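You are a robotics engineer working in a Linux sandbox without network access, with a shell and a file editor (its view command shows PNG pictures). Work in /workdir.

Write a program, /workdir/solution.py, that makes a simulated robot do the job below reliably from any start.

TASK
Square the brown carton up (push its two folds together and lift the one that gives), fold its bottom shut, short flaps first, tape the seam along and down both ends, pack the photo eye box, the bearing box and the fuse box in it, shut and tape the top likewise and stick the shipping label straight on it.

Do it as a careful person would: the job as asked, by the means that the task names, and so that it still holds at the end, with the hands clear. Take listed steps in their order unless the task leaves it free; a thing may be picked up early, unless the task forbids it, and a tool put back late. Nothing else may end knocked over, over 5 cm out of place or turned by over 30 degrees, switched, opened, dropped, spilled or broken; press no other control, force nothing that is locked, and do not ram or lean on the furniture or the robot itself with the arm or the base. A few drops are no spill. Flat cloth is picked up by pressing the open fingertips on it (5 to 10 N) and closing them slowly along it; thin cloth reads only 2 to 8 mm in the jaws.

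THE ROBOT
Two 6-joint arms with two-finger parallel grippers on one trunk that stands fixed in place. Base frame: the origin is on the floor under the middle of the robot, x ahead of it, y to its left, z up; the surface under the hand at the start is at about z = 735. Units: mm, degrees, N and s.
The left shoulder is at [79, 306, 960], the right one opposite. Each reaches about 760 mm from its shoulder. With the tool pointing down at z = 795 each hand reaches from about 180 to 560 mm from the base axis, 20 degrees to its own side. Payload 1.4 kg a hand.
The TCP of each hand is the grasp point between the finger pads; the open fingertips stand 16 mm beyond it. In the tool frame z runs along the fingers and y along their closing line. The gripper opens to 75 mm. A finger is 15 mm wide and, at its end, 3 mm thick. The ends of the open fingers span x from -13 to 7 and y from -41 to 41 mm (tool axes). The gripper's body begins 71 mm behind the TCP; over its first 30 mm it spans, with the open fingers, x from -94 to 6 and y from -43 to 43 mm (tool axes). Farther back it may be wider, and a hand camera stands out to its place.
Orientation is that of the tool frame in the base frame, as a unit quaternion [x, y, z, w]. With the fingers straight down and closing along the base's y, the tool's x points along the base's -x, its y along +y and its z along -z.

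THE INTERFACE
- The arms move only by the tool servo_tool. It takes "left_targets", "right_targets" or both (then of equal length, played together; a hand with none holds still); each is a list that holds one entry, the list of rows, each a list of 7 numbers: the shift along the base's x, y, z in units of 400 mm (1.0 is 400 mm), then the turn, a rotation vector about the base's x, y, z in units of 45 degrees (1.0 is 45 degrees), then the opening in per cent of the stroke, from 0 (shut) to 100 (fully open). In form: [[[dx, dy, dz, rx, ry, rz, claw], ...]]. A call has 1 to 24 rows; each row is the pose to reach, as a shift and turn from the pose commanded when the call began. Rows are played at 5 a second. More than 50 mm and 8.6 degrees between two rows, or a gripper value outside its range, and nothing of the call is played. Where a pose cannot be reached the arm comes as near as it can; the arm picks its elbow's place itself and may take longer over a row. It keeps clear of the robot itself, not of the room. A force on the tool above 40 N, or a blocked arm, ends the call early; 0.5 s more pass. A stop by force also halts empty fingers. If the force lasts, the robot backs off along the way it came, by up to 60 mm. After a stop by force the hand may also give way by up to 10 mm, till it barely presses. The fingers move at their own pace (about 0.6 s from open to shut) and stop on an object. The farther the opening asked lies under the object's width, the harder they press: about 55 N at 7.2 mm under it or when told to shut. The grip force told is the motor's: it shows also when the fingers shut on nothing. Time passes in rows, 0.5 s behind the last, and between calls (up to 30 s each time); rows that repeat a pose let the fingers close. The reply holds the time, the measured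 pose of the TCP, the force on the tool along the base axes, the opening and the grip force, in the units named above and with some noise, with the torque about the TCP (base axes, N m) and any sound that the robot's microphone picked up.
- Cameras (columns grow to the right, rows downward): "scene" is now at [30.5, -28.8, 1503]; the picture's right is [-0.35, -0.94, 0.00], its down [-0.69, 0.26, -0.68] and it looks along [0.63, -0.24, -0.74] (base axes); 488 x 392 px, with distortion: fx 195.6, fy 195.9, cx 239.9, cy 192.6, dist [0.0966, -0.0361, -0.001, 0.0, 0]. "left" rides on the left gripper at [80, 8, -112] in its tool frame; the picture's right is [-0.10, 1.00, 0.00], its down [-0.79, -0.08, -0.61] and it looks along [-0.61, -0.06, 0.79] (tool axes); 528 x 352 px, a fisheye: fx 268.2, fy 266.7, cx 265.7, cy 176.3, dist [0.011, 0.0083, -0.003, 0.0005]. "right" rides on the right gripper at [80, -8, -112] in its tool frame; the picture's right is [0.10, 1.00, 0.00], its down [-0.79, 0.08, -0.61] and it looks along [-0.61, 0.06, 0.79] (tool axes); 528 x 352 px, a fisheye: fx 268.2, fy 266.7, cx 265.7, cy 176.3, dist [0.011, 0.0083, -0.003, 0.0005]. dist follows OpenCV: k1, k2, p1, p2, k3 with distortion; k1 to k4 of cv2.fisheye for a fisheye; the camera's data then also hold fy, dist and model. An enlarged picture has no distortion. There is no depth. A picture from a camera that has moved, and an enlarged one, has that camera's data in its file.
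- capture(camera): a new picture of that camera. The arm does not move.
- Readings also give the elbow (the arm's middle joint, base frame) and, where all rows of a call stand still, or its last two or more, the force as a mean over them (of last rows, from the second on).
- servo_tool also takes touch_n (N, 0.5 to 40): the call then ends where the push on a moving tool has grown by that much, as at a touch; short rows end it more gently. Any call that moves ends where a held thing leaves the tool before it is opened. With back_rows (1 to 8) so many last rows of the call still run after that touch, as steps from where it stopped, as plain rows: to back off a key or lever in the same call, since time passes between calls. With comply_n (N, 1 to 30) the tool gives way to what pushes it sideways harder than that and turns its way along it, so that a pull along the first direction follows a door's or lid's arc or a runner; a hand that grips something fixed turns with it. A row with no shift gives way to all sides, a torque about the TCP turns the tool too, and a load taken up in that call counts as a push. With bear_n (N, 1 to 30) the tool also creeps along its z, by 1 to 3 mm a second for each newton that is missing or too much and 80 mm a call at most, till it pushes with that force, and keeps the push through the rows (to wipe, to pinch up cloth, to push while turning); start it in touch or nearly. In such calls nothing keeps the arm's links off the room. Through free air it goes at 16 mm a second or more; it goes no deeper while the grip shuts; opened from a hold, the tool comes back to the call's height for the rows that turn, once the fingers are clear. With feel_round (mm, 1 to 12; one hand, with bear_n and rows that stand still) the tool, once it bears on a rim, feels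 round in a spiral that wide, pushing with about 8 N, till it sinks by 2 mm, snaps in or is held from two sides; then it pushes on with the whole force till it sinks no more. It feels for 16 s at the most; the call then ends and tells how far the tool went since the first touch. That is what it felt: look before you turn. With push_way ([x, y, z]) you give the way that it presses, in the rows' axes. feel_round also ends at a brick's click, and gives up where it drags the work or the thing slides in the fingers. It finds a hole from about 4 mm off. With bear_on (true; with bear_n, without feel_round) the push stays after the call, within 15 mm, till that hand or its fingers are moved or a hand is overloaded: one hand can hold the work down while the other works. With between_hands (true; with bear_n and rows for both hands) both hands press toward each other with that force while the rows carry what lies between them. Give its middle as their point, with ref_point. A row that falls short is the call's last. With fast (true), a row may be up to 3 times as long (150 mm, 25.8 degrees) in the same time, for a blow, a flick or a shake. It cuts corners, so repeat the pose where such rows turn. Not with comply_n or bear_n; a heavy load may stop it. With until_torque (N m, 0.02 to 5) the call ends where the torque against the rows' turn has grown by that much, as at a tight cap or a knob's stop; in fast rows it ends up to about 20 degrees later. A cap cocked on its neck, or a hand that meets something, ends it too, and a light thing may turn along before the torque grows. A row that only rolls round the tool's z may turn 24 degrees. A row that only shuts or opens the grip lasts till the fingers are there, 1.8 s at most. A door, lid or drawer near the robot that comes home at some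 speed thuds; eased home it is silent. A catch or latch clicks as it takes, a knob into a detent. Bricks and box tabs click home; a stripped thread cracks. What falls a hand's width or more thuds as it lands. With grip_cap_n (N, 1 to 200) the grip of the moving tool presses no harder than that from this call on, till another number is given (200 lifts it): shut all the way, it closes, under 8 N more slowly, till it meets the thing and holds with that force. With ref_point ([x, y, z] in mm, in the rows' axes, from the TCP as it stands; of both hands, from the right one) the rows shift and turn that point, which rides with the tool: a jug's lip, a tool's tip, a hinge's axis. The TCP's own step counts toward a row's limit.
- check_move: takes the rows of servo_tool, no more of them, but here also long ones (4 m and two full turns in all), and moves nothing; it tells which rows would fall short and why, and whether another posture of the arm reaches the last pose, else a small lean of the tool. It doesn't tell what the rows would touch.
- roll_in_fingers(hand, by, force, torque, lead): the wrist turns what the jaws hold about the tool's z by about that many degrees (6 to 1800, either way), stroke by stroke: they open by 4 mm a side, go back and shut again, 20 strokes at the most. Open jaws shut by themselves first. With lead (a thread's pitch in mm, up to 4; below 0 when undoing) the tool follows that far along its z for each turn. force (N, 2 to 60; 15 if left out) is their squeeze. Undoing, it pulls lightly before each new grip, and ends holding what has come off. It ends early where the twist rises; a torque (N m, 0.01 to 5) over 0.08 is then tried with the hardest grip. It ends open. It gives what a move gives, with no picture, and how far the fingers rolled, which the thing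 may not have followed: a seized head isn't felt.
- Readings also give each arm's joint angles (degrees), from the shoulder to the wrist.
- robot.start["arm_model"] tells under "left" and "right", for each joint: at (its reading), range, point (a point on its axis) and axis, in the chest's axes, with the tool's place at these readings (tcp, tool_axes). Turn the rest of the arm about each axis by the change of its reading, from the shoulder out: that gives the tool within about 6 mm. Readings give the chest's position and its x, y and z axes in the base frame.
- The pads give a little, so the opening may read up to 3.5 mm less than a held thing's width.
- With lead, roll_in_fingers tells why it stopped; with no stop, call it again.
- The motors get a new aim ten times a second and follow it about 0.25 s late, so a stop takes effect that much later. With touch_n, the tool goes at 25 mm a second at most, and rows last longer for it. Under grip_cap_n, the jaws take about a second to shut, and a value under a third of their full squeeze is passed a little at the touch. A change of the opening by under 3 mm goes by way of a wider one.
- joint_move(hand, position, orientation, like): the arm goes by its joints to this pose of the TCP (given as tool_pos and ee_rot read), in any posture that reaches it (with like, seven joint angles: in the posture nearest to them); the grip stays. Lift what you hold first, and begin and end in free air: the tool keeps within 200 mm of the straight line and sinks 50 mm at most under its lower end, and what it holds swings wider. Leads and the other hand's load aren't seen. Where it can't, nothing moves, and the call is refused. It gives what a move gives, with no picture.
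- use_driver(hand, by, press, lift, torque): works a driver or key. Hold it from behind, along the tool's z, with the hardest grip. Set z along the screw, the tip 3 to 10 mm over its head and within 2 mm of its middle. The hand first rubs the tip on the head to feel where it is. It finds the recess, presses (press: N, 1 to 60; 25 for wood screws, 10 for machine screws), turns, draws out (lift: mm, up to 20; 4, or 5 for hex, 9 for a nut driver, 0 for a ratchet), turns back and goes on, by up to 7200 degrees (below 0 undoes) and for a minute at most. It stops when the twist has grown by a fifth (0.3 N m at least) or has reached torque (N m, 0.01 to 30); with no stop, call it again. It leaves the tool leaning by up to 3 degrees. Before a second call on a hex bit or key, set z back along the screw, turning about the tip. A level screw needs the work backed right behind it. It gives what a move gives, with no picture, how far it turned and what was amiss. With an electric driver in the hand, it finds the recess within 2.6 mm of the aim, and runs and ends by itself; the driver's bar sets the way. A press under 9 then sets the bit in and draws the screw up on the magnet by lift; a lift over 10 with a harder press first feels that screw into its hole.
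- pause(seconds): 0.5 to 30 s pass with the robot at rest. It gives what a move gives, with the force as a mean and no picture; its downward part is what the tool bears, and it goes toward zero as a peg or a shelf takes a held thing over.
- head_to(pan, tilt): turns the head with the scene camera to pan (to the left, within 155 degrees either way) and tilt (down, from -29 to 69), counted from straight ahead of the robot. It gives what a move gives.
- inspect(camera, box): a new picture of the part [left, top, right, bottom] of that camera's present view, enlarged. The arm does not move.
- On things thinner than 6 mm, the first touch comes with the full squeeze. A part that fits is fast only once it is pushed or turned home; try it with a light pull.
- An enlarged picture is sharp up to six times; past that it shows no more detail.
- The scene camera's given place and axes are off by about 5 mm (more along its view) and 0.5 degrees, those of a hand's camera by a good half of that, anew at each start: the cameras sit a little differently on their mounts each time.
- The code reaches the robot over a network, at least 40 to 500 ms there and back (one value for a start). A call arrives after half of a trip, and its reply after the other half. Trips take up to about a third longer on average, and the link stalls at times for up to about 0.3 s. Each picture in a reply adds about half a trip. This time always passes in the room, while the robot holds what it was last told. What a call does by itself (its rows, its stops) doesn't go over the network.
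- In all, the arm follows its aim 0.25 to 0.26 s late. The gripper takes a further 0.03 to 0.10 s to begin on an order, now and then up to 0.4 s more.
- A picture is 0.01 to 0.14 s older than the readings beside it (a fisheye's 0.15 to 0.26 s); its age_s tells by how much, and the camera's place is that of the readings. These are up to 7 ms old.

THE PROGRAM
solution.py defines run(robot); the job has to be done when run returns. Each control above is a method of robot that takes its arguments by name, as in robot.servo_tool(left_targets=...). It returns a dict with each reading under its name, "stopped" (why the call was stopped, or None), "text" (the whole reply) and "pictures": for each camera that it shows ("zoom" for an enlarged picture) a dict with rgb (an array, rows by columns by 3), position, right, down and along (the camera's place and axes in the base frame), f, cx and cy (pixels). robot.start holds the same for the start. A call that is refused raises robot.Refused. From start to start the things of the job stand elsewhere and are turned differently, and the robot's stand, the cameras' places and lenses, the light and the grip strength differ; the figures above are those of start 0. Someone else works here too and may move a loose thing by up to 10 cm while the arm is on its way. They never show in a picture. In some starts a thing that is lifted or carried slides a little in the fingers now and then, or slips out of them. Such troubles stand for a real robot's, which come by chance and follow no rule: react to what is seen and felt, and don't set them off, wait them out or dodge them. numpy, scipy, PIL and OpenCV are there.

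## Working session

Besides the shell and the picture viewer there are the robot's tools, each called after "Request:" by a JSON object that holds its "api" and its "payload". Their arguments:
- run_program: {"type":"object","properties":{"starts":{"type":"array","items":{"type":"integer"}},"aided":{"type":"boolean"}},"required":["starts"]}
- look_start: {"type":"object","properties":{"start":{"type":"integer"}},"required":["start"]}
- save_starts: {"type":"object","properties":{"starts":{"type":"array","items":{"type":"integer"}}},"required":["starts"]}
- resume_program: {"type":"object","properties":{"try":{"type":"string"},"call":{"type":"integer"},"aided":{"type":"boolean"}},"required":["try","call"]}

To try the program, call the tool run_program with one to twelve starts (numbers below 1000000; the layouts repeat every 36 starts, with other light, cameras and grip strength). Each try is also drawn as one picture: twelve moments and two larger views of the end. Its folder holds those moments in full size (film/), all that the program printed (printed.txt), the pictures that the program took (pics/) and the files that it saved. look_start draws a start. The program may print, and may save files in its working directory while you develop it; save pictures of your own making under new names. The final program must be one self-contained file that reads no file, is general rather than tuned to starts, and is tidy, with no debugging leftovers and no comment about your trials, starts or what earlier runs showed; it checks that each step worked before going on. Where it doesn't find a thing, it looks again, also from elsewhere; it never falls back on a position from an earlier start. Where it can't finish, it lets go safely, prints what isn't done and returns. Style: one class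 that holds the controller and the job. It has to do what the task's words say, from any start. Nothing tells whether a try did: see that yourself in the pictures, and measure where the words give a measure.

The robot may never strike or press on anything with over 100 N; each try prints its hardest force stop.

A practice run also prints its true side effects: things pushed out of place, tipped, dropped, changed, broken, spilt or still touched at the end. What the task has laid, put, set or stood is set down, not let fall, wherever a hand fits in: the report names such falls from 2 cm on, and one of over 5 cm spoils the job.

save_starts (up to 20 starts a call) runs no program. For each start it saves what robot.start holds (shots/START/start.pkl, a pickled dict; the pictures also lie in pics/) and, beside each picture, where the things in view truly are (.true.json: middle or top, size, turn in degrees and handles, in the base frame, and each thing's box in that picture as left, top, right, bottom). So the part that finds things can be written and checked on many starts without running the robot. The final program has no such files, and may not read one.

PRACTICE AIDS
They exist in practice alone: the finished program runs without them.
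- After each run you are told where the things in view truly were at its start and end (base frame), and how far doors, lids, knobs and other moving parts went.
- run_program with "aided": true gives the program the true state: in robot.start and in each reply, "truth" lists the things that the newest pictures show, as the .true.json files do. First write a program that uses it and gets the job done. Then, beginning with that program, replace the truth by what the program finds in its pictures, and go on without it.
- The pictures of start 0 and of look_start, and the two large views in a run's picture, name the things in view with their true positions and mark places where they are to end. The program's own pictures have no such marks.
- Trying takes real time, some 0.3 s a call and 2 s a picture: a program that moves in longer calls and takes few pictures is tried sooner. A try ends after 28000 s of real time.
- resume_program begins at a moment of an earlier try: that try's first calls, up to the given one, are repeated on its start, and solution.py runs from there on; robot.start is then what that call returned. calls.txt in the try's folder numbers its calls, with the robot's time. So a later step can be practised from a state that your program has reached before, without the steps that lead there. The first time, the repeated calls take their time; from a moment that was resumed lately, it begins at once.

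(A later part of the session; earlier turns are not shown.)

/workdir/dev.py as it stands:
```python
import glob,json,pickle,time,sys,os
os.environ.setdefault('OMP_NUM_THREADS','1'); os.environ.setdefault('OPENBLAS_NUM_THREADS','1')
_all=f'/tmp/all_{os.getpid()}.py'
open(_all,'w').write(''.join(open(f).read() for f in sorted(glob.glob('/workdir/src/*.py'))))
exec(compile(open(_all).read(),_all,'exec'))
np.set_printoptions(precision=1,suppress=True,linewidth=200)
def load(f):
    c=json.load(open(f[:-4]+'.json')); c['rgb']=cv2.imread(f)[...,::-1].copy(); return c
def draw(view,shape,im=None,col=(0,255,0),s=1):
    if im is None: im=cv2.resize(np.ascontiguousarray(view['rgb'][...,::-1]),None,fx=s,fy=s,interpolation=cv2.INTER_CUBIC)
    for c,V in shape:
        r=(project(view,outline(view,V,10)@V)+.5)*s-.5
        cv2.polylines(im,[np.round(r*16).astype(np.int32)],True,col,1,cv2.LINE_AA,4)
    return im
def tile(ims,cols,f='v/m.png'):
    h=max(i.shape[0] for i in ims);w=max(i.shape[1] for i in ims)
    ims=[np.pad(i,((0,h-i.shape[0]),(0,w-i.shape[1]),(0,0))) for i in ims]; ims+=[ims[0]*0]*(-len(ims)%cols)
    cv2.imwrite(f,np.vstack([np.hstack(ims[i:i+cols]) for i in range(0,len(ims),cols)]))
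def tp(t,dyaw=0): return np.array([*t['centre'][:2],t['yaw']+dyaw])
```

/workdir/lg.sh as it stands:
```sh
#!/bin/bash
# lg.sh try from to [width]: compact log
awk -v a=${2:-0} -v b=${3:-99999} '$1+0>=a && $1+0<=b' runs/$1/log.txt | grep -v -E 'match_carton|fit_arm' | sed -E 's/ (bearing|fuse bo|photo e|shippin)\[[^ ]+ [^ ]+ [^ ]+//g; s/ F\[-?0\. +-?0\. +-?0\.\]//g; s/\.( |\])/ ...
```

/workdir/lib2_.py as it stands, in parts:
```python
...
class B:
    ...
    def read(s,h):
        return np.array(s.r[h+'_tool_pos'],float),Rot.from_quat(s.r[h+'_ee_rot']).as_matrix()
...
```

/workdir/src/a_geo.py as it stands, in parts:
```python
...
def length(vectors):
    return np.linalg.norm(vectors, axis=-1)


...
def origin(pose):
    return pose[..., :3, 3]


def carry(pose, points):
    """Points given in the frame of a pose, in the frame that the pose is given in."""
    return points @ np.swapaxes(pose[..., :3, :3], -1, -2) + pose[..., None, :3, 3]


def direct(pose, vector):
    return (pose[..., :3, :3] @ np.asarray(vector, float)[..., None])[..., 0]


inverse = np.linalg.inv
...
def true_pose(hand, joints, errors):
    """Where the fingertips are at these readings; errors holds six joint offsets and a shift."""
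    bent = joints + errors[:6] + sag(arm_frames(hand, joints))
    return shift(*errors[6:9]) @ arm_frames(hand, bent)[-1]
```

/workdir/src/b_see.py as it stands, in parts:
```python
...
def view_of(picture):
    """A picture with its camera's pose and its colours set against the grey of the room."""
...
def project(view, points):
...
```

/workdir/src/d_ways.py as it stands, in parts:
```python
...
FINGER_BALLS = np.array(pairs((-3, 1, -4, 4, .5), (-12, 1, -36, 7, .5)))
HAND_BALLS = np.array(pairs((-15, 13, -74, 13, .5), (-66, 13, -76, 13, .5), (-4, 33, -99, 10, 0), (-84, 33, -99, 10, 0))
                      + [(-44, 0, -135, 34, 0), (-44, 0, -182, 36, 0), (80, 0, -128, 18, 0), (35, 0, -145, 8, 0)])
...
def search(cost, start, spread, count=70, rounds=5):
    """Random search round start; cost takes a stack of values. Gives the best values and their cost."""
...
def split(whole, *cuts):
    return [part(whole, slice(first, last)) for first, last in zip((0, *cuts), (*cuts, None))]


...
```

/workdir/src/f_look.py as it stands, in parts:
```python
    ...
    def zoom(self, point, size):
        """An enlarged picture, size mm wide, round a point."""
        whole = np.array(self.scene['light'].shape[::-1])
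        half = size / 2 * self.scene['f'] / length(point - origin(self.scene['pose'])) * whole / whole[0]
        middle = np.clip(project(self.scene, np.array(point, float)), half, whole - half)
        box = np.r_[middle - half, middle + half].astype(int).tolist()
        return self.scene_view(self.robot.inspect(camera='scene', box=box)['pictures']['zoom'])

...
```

View /workdir/v/m.png

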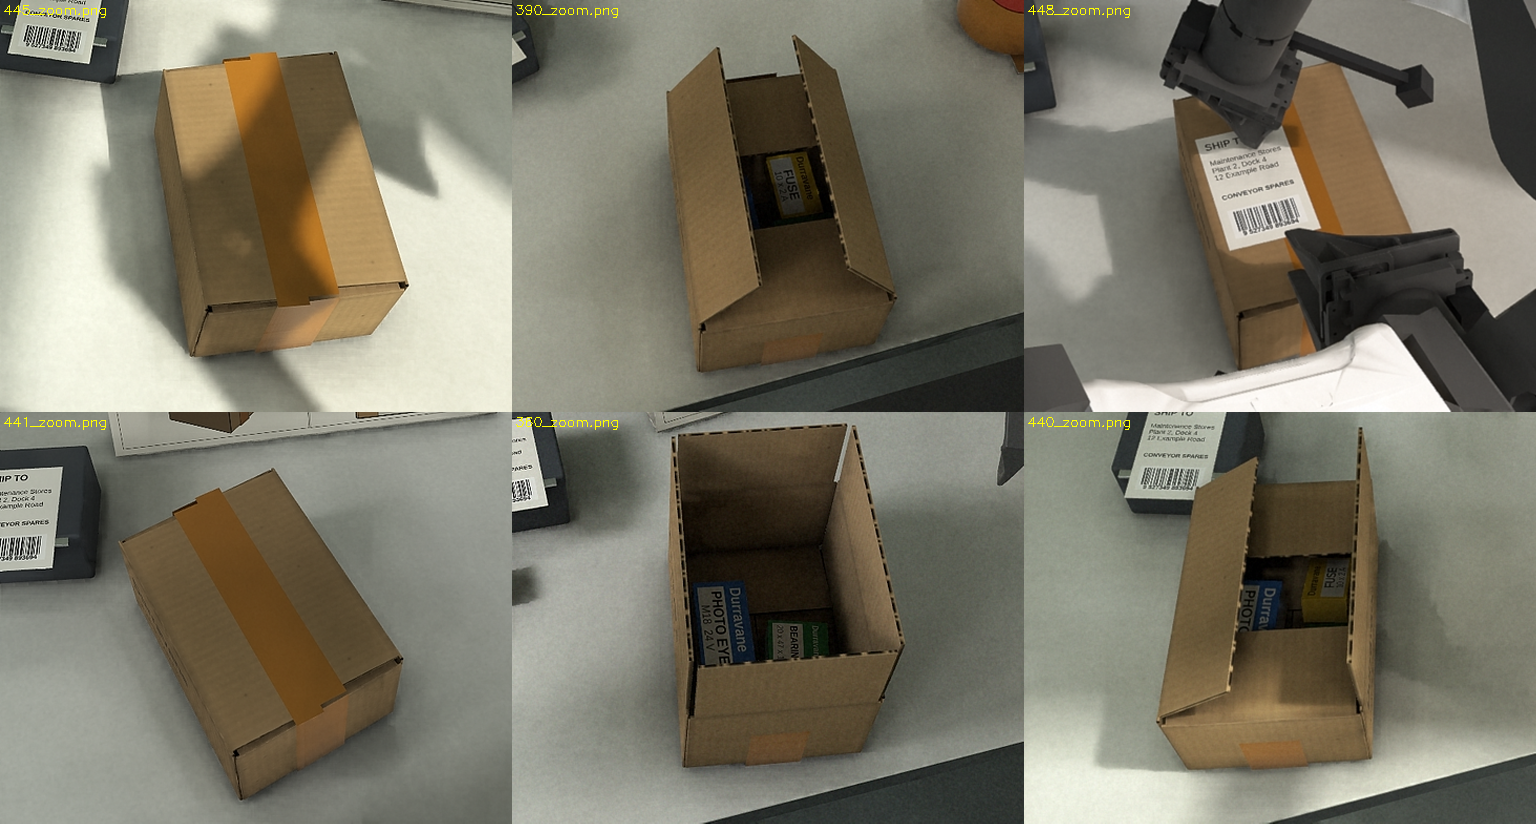

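```bash
cd /workdir && f() { ./lg.sh 039_start$1 $2 $3 | sed -E 's/^ *([0-9]+) [0-9]+ [0-9]+/\1/; s/Bw=[0-9]+ //; s/brown c/c/; s/ [lr]w=[0-9]+//g; s/ [a-z]bf=[0-9]+//g' | grep -v -E 'roll:|heard'; echo; }; f 22 244 293; f 12 284 326
```

```text
244 r [295 -158 879] e[1 -1 -1] w30
245 r [295 -158 954] e[0 -2 -2] w30
247 measure: 0 [365.8 -137.1 -69.4] c[442, -114, 787]y-70t90
247 plan left cost 0.0 option 0
247 plan right cost 0.3 option 0
249 l [278 -2 875] e[-0 1 2] w75 | r [388 -297 875] e[-1 -2 -2] w74
250 STOP servo_tool stopped in row 22 (left hand): the held thing left the tool; the commanded pose is now the measured one
253 l [297 -54 787] e[1 -2 8] w23 | r [369 -245 787] e[2 -1 7] w23
254 l [285 -22 892] e[1 -1 -1] w75 | r [381 -277 892] e[-1 -0 -0] w75
257 measure: 0 [365.6 -136.9 -69.4] c[442, -114, 787]y-70t90 ltf=91 rtf=91
257 ==== 12 fold the long flaps and tape the seam of the top
258 measure: 0 [365.7 -136.9 -69.4] c[442, -114, 787]y-70t90 ltf=91 rtf=91
258 plan right cost 0.0 option 0
258 drag [365.7 -136.9 -69.4] -> [453.4 -125.3 6.7]
258 plan right cost 0.4 option 0
260 r [294 -164 879] e[-0 1 2] w30
261 r [294 -164 879] e[2 1 1] w3
262 r [462 -202 879] e[-6 -1 -1] w3
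263 r [462 -202 879] e[-4 -1 -1] w30
264 r [462 -202 954] e[-1 0 -3] w30
266 measure: 0 [444.1 -127.3 5.9] c[439, -57, 787]y5t90 ltf=91 rtf=90
266 drag [444.1 -127.3 5.9] -> [451.6 -121.2 7.3]
266 plan right cost 0.0 option 0
268 r [452 -204 879] e[0 0 2] w30
269 r [452 -204 879] e[0 0 -0] w3
270 r [461 -197 879] e[-3 -3 -0] w3
271 r [461 -197 879] e[-2 -2 1] w30
272 r [461 -197 954] e[-1 -0 -3] w30
274 measure: 0 [449.2 -127.1 7.1] c[442, -57, 787]y7t90 ltf=91 rtf=90
276 refind: tape gun [494.4 -505.7 -5.3] true ([496.0, -513.0, 764.0], -6.0, 0)
276 plan left cost 0.0 option 1
276 plan right cost 0.5 option 5
276 plan left cost 0.0 option 0
276 plan left cost 0.0 option 0
278 l [438 -39 895] e[-1 1 1] w0 | r [460 -215 895] e[1 -1 -2] w0
279 l [446 -102 846] e[3 -1 7] F[0 -0 -6] w0 | r [452 -152 846] e[2 -1 4] F[-0 0 -6] w0
282 l [405 -133 844] e[-4 6 15] F[0 0 -15] w41
283 r [459 -204 923] e[-2 -0 -3] w0
283 plan right cost 0.0 option 0
285 r [457 -520 849] e[-0 2 -2] w52
287 confirm: [1.9 -1.7 -0.5]
288 r [459 -522 749] e[0 -1 2] w52
289 r [459 -522 749] e[0 -2 2] w22
290 r [459 -522 849] e[1 0 -1] w22
290 plan right cost 7.8 option 0
293 r [578 -96 962] e[-1 1 9] w22

284 l [332 63 875] e[1 -1 2] w75 | r [432 -236 875] e[-2 -1 -3] w74
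286 l [350 11 787] e[1 -3 8] w23 | r [414 -184 787] e[-1 -3 8] w23
287 l [339 43 892] e[1 -2 2] w75 | r [425 -216 892] e[-1 -0 -1] w75
290 measure: 0 [414.9 -74.9 -71.1] c[351, -105, 787]y108t90 ltf=90 rtf=90
290 ==== 12 fold the long flaps and tape the seam of the top
291 measure: 0 [414.8 -74.9 -71.2] c[351, -105, 787]y108t90 ltf=90 rtf=90
291 plan right cost 0.0 option 0
291 drag [414.8 -74.9 -71.2] -> [407.6 -72.6 15.3]
291 plan right cost 1.5 option 1
293 r [360 -152 879] e[-0 -1 3] w30
294 r [360 -152 879] e[-0 -2 0] w3
295 r [481 -132 879] e[-0 -0 -0] w3
296 r [481 -132 879] e[-1 -1 0] w30
297 r [481 -132 954] e[-0 -0 2] w30
299 measure: 0 [408.9 -70.6 13.2] c[438, -145, 787]y-167t90 ltf=90 rtf=90
299 drag [408.9 -70.6 13.2] -> [412.9 -83.5 13.6]
299 plan right cost 0.0 option 0
301 r [426 -145 879] e[1 -2 2] w30
302 r [426 -145 879] e[1 -1 2] w3
303 r [431 -158 879] e[-1 7 1] w3
304 r [431 -158 879] e[-1 4 1] w30
305 r [431 -158 954] e[-2 2 -4] w30
307 measure: 0 [409.3 -74.5 14.3] c[439, -148, 787]y-166t90 ltf=90 rtf=90
309 refind: tape gun [528 -495.8 15.6] true ([539.0, -497.0, 764.0], 15.0, 0)
309 plan left cost 0.0 option 1
309 plan right cost 0.5 option 5
309 plan left cost 0.0 option 0
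309 plan left cost 0.0 option 6
311 l [388 11 895] e[-2 1 2] w0 | r [431 -160 895] e[1 -0 -1] w0
312 l [403 -50 846] e[-5 15 -5] F[0 -0 -6] w0 | r [415 -99 846] e[11 -31 -9] F[-0 0 -6] w0
315 l [366 -86 844] e[-9 8 -14] F[0 0 -15] w41
316 r [428 -150 923] e[-2 -1 -1] w0
316 plan right cost 0.0 option 0
318 r [498 -523 849] e[-0 0 2] w52
320 confirm: [-1 -2.5 -0.1]
321 r [497 -525 749] e[1 -0 1] w52
322 r [497 -525 749] e[2 -0 1] w22
323 r [497 -525 849] e[0 -1 -0] w22
323 plan right cost 7.9 option 0
326 r [534 -27 962] e[-1 1 8] w22
```

```bash
cd /workdir && grep -E 'measure:|confirm|follow|==== (8|9|10|11)|plan' runs/039_start30/log.txt | awk '$1>=236 && $1<=298' | sed -E 's/^ *([0-9]+) +[0-9]+ +[0-9]+/\1/; s/ [A-Za-z]{2,3}=-?[0-9]+//g; s/ shippin.*//; s/ F\[-?0\. +-?0\. +-?0\.\]//g; s/\.( |\])/\1/g; s/ +/ /g; s/follow: //' | cut -c1-200; grep -A14 REACH runs/039_start30/log.txt | grep -E 'out of reach|joint angles' | head -3;  ./lg.sh 039_start30 366 388 | sed -E 's/^ *([0-9]+) [0-9]+ [0-9]+/\1/' | cut -c1-100
```

```text
236 measure: 0 [ 478.1 -170.7 -7.7] bearing[473, 216, 750]y-81t0 brown c[485, -99, 787]y-7t90 fuse bo[590, 239, 748]y-35t0 photo e[393, 127, 754]y-2t0
236 plan right cost 0.0 option 0
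238 r [ 468 -247 879] e[ 2 0 -1] w30
239 r [ 468 -247 879] e[ 1 -0 -3] w3
240 r [458 -96 879] e[ 1 -2 -1] w3
241 r [458 -96 879] e[ 1 -1 -1] w30
242 r [458 -96 954] e[ 2 -0 1] w30
244 measure: 0 [470.3 -24.5 -7.7] bearing[473, 216, 750]y-81t0 brown c[476, 48, 787]y-7t90 fuse bo[590, 239, 748]y-35t0 photo e[393, 127, 754]y-2t0
244 ==== 8 pack the photo eye box
245 measure: 0 [470.2 -24.4 -7.6] bearing[473, 216, 750]y-81t0 brown c[476, 48, 787]y-7t90 fuse bo[590, 239, 748]y-35t0 photo e[393, 127, 754]y-2t0
246 plan left cost 2.9 option 0
248 l [384 133 835] e[-0 1 3] w72
250 confirm: [ 1.4 0.4 -0 ]
251 l [386 133 755] e[-0 -1 2] w72
252 l [386 133 755] e[-0 -0 1] w48
253 l [386 133 835] e[-1 2 -3] w48
253 plan left cost 4.1 option 7
255 l [462 7 782] e[-2 -3 24] w48
256 l [462 7 768] e[-2 -4 37] w48
257 l [462 7 768] e[-3 -6 37] w56
258 l [452 -13 962] e[ 1 0 -1] w56
258 ==== 9 pack the bearing box
260 measure: 0 [470.3 -24.4 -7.7] bearing[473, 216, 750]y-81t0 brown c[476, 48, 787]y-7t90 fuse bo[590, 239, 748]y-35t0 photo e[470, 1, 761]y-9t0
261 plan left cost 0.0 option 0
263 l [465 220 827] e[1 1 2] w75
265 confirm: [ 0.1 -0.4 -0.8]
266 l [465 220 747] e[ 2 -1 2] w75
267 l [465 220 747] e[ 1 -1 0] w54
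268 l [465 220 827] e[-5 1 -6] w54
268 plan left cost 1.0 option 5
270 l [421 -49 776] e[ 3 -4 23] w54
271 l [421 -49 762] e[13 -9 40] w54
272 l [421 -49 762] e[ 16 -11 40] w62
273 l [423 -28 962] e[-0 0 1] w62
273 ==== 10 pack the fuse box
275 measure: 0 [470.4 -24.8 -7.5] bearing[446, -65, 756]y-98t5 brown c[476, 48, 787]y-7t90 fuse bo[590, 239, 748]y-35t0 photo e[470, 1, 761]y-9t0
276 plan left cost 0.3 option 0
278 l [604 238 823] e[-2 2 1] w64
280 confirm: [-1 -1.2 -0.2]
281 l [603 236 743] e[1 1 5] w64
282 l [603 236 743] e[-2 1 1] w39
283 l [603 236 823] e[-2 1 -1] w39
283 plan left cost 1.7 option 2
285 l [512 -62 768] e[ 3 -3 14] w39
286 l [512 -62 754] e[ 4 -4 28] w39
287 l [512 -62 754] e[ 2 -3 7] w48
288 l [510 -40 959] e[-1 0 -3] w48
288 ==== 11 fold the short flaps of the top
290 measure: 0 [471.8 -24.9 -7.6] bearing[447, -65, 756]y-98t5 brown c[476, 48, 787]y-7t90 fuse bo[508, -67, 768]y-8t25 photo e[471, 1, 761]y-8t0
290 plan left cost 4.6 option 11
292 l [407 -94 879] e[-1 -0 -5] w30
293 l [407 -94 879] e[-0 1 -2] w3
294 l [386 12 879] e[-1 -2 -2] w3
295 l [386 12 879] e[-1 -1 -1] w30
296 l [386 12 954] e[-1 1 -4] w30
298 measure: 0 [471.5 -28.2 -77 ] bearing[427, -25, 756]y-168t5 brown c[544, -12, 787]y-77t90 fuse bo[447, -82, 768]y-78t25 photo e[497, -23, 761]y-78t0
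298 plan left cost 0.0 option 0
298 plan right cost 0.1 option 0
right_joint angles: [18.5, 40.0, 0.0, 78.2, 49.9, 77.0, -39.5]
 387 1065   94 let_go RuntimeError: a pose was out of reach
right_joint angles: [18.4, 39.9, 0.0, 78.2, 49.9, 76.9, -39.5]
366 r [512 -616 749] e[3 -3 10] w22
367 r [512 -616 749] e[1 -2 5] w52
368 r [512 -616 849] e[-0 -0 -5] w52
370 measure: 0 [451.2 -163.7 0.7] Bw=93 bbf=90 brown c[446, -92, 787]y0t90 btf=90 ftf=90 lbf=90 ltf=
370 ==== 13 stick the label on
371 measure: 0 [451 -164.4 0.8] Bw=93 bbf=90 brown c[446, -92, 787]y0t90 btf=90 ftf=90 lbf=90 ltf=90
372 refind: label [689.7 78.9 -0.2] true ([686.0, 75.0, 810.0], -90.0, 0)
372 plan left cost 0.0 option 0
372 plan left cost 0.0 option 0
372 plan right cost 0.0 option 16
374 l [580 79 870] e[0 -0 1] w34
375 l [647 79 809] e[-0 0 4] w34
376 l [647 79 809] e[0 0 7] w0
377 l [573 79 910] e[2 -0 -2] w0
379 l [432 -135 939] e[-1 -0 4] w0
380 l [416 -135 874] e[1 1 1] w0
382 r [496 -134 844] e[-7 -5 -1] F[0 0 -5] w0
383 l [409 -135 853] e[-0 0 2] w0
384 l [409 -135 853] e[0 0 2] w10
385 REACH : [3.6, 1.7, 6.6]
387 let_go RuntimeError: a pose was out of reach
388 REACH t_force: [0.4, -0.1, 1.0]
```

```bash
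cd /workdir && for s in 28 22 30 25 3 12; do echo -n "$s: "; grep -E 'measure' runs/039_start$s/log.txt | python3 -c "
import sys,re
last=None
for l in sys.stdin:
    g=lambda k:(re.search(r'\b'+k+r'=(-?\d+)',l) or [0,'.'])[1]
    v=(g('lw') if g('lw')!='.' else g('rw'),g('lbf'),g('rbf'),g('ltf'),g('rtf'))
    v=[x if x not in('0','-0','1','-1','2') else '.' for x in v]
    if v!=last and v[0]!='.': print(l.split()[1]+'s',v[0],'b'+v[1]+'/'+v[2] if v[3]=='.' else 't'+v[3]+'/'+v[4],end='; ')
    last=v
print()" | cut -c1-420; done; grep -A8 REACH runs/039_start30/log.txt | head -12 | cut -c1-250; f() { ./lg.sh 039_start$1 $2 $3 | sed -E 's/^ *([0-9]+) [0-9]+ [0-9]+/\1/; s/Bw=[0-9]+ //; s/brown c/c/; s/ [lr]w=[0-9]+//g; s/ [a-z]bf=[0-9]+//g' | grep -v -E 'roll:|heard'; echo; }; f 25 91 108;  f 3 277 285; f 28 212 232
```

```text
28: 203s 91 b./.; 231s 85 b./.; 259s 87 b100/101; 282s 87 b94/94; 415s 88 b94/93; 444s 88 b92/.; 471s 88 b./90; 534s 87 b./90; 567s 88 b./90; 644s 88 t90/92; 755s 88 t89/92; 869s 88 t90/92; 
22: 183s 91 b./.; 214s 90 b./.; 236s 89 b93/91; 262s 89 b92/91; 374s 88 b92/91; 403s 88 b91/.; 433s 88 b90/.; 589s 88 b./90; 614s 88 t91/91; 637s 88 t91/90; 776s 88 t88/90; 
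30: 367s 91 b./.; 399s 88 b./.; 426s 88 b92/92; 581s 88 b91/92; 615s 87 b90/.; 747s 88 b90/.; 805s 87 b90/90; 831s 87 t91/91; 859s 87 t91/90; 998s 87 t90/90; 
25: 299s 91 b./.; 329s 88 b./.; 353s 88 b90/90; 378s 87 b90/90; 397s 88 b90/90; 541s 88 b90/.; 568s 88 b./.; 696s 88 b./90; 722s 88 t94/90; 742s 88 t93/90; 
3: 250s 70 b./.; 282s 64 b./.; 314s 92 b./.; 346s 88 b./.; 370s 88 b90/90; 398s 87 b90/90; 554s 88 b90/90; 585s 87 b90/.; 617s 87 b90/90; 
12: 267s 92 b./.; 299s 87 b./.; 325s 87 b97/97; 352s 87 b90/91; 561s 87 b90/.; 594s 87 b./90; 620s 87 b./.; 768s 87 b90/90; 794s 87 t90/90; 820s 87 t90/90; 840s 87 t90/90; 974s 87 t91/94; 1020s 87 t91/94; 1116s 87 t90/90; 
 385 1063   94 REACH : [3.6, 1.7, 6.6]
right_moment: [-0.07, 0.05, -0.01]
right_gripper_width: 0.0
right_gripper_force: 32.1
right_joint angles: [18.5, 40.0, 0.0, 78.2, 49.9, 77.0, -39.5]
right_elbow: [240.0, -239.8, 1161.9]
left joints allow a turn about the tool's z of: [80.0, 0.0]
chest position: [-0.1, -0.2, 960.2]
chest axes: [[1.0, 0.0, 0.0001], [0.0, 1.0, 0.0], [-0.0001, 0.0, 1.0]]
--
 388 1066   94 REACH t_force: [0.4, -0.1, 1.0]
right_moment: [-0.01, 0.0, -0.04]
91 refind: bearing box [426 -8.6 98.8] true ([435.0, -9.0, 750.0], -81.0, 0)
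91 plan right cost 0.0 option 15
91 plan left cost 0.0 option 15
91 plan left cost 0.0 option 10
91 plan right cost 0.0 option 15
93 l [426 -9 827] e[2 0 6] w75
95 confirm: [-0.4 -1.2 -0.2]
96 l [426 -10 747] e[1 0 5] w75
97 l [426 -10 747] e[-1 1 3] w0
97 let_go RuntimeError: the bearing box is not in the fingers
98 l [425 -8 810] e[-0 -0 -6] w12
99 r [356 -404 1055] e[2 -0 1] w12
107 refind: bearing box [353.3 44.3 11.3] true ([362.0, 44.0, 750.0], -79.0, 0)
107 plan left cost 0.0 option 0
107 plan right cost 0.0 option 0
107 plan left cost 0.0 option 15
107 plan right cost 0.0 option 0

278 measure: 0 [423.6 -221.7 -12.1] c[435, -156, 787]y-12t90
279 refind: fuse box [548.6 24.4 91.6] true ([547.0, 15.0, 748.0], 91.0, 0)
280 refind: fuse box [548.6 24.4 91 ] true ([547.0, 15.0, 748.0], 91.0, 0)
280 plan left cost 27.3 option 8
280 plan right cost 27.3 option 4
280 plan left cost 27.5 option 8
280 plan right cost 27.6 option 4
282 l [551 24 823] e[-0 2 1] w64
284 confirm: [-0.3 -0.1 -0 ]
285 l [550 24 743] e[2 0 9] w64
285 let_go RuntimeError: the hand did not get round the fuse box

212 measure: 0 [406.7 -102.7 7.7] c[434, -178, 787]y-173t90
213 refind: photo eye box [480.5 105.1 86.5] true ([494.0, 106.0, 754.0], -94.0, 0)
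214 refind: photo eye box [480.5 105.1 86.5] true ([494.0, 106.0, 754.0], -94.0, 0)
214 plan left cost 21.9 option 8
214 plan left cost 22.0 option 8
214 plan left cost 22.5 option 8
214 plan left cost 24.2 option 4
216 l [480 105 835] e[-1 2 3] w72
218 confirm: [2.3 5.9 0 ]
219 l [482 111 755] e[2 -4 35] w71
219 let_go RuntimeError: the hand did not get round the photo eye box
220 l [484 107 849] e[-2 1 -3] w75
221 r [342 -391 1035] e[-1 0 0] w60
222 ==== 8 pack the photo eye box
223 measure: 0 [406.8 -102.7 7.7] c[434, -178, 787]y-173t90
224 refind: photo eye box [455 122 87.6] true ([469.0, 123.0, 754.0], -92.0, 0)
224 plan left cost 3.7 option 4
226 l [455 134 835] e[-2 -0 1] w72
228 confirm: [3.3 3.4 -0.3]
229 l [459 137 755] e[-0 -1 2] w72
230 l [459 137 755] e[1 -0 1] w51
231 l [459 137 835] e[-1 2 -3] w51
231 plan left cost 13.8 option 12
```

```bash
cd /workdir && cat > t.py <<'E'
from dev import *
d='runs/039_start30'
f=sorted(glob.glob(d+'/state_*.pkl'),key=lambda x:int(x.split('_')[-1][:-4]))[-1]
k,st=pickle.load(open(f,'rb'))
t=open(d+'/log.txt').read(); a=eval(re.findall(r'right_joint angles: (\[.*\])',t)[-1]); print(a)
p=sorted(glob.glob(d+'/pics/*zoom.png'))[-1]
v=view_of(load(p)); v['pose']=v['pose']@st['scene_error']
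q=np.array([a[0],a[1],a[3],a[4],a[5]-90,a[6]])
S=3; im=cv2.resize(np.ascontiguousarray(v['rgb'][...,::-1]),None,fx=S,fy=S,interpolation=cv2.INTER_CUBIC)
im=np.clip((im/255.)**.6*255,0,255).astype(np.uint8)
T=true_pose('right',q,st['errors']['right']); print(T.round(2))
B=np.vstack([FINGER_BALLS,HAND_BALLS])
for c,r in zip(carry(T,B[:,:3]),B[:,3]):
    u=(project(v,c)+.5)*S; cv2.circle(im,tuple(u.astype(int).tolist()),int(r*v['f']*S/length(c-origin(v['pose']))),(0,255,0),1)
u=(project(v,origin(T@st['mounts']['right']))+.5)*S; cv2.circle(im,tuple(u.astype(int).tolist()),4,(0,0,255),-1); print(st['mounts']['right'].round(2), S*v['f']/length(origin(T@st['mounts']['right'])-origin(v['pose'])), direct(inverse(T),origin(T@st['mounts']['right'])-origin(v['pose'])))
cv2.imwrite('v/m.png',im[:550,250:1400])
E
python t.py
```

```text
[18.5, 39.9, 0.0, 78.1, 49.9, 76.9, -39.5]
[[  -0.5   -0.8    0.3  511.4]
 [  -0.8    0.5   -0.1 -216.8]
 [  -0.    -0.3   -0.9  855.4]
 [   0.     0.     0.     1. ]]
[[   0.1   -0.8   -0.6   79.8]
 [   1.     0.1    0.1   -7.9]
 [   0.    -0.6    0.8 -127.1]
 [   0.     0.     0.     1. ]] 3.8047770198412856 [   8.7 -295.7  646.3]
```

View /workdir/v/m.png

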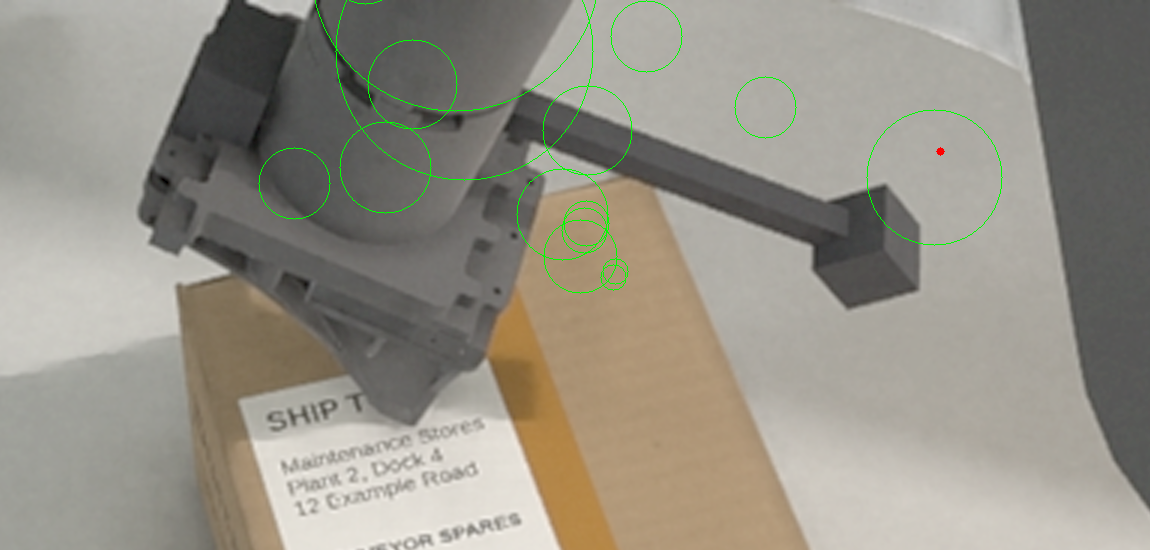

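```bash
cd /workdir; ls; wc -l src/*.py
```

```text
L.py
__pycache__
a1.py
a10.py
a2.py
a3.py
a4.py
a5.py
a6.py
a7.py
a8.py
a8b.py
a9.py
c1.py
c2.py
c3.py
c4.py
c5.py
c6.py
c7.py
c8.py
cams.pkl
dev.py
dry.py
hand.pkl
harness.py
kin.py
kin0.py
last.sh
layouts.pkl
lg.sh
lib0.py
lib1.py
lib2.py
lib2_.py
lib3.py
mk.sh
mk_old.sh
mont.py
pics
runs
shots
sim.py
smoke.py
solution.py
src
start0
sum.py
t.py
tb.py
v
vis0.py
  153 src/a_geo.py
  186 src/b_see.py
  141 src/c_shapes.py
  374 src/d_ways.py
  242 src/e_arms.py
  178 src/f_look.py
  327 src/g_job.py
  100 src/h_pack.py
 1701 total
```

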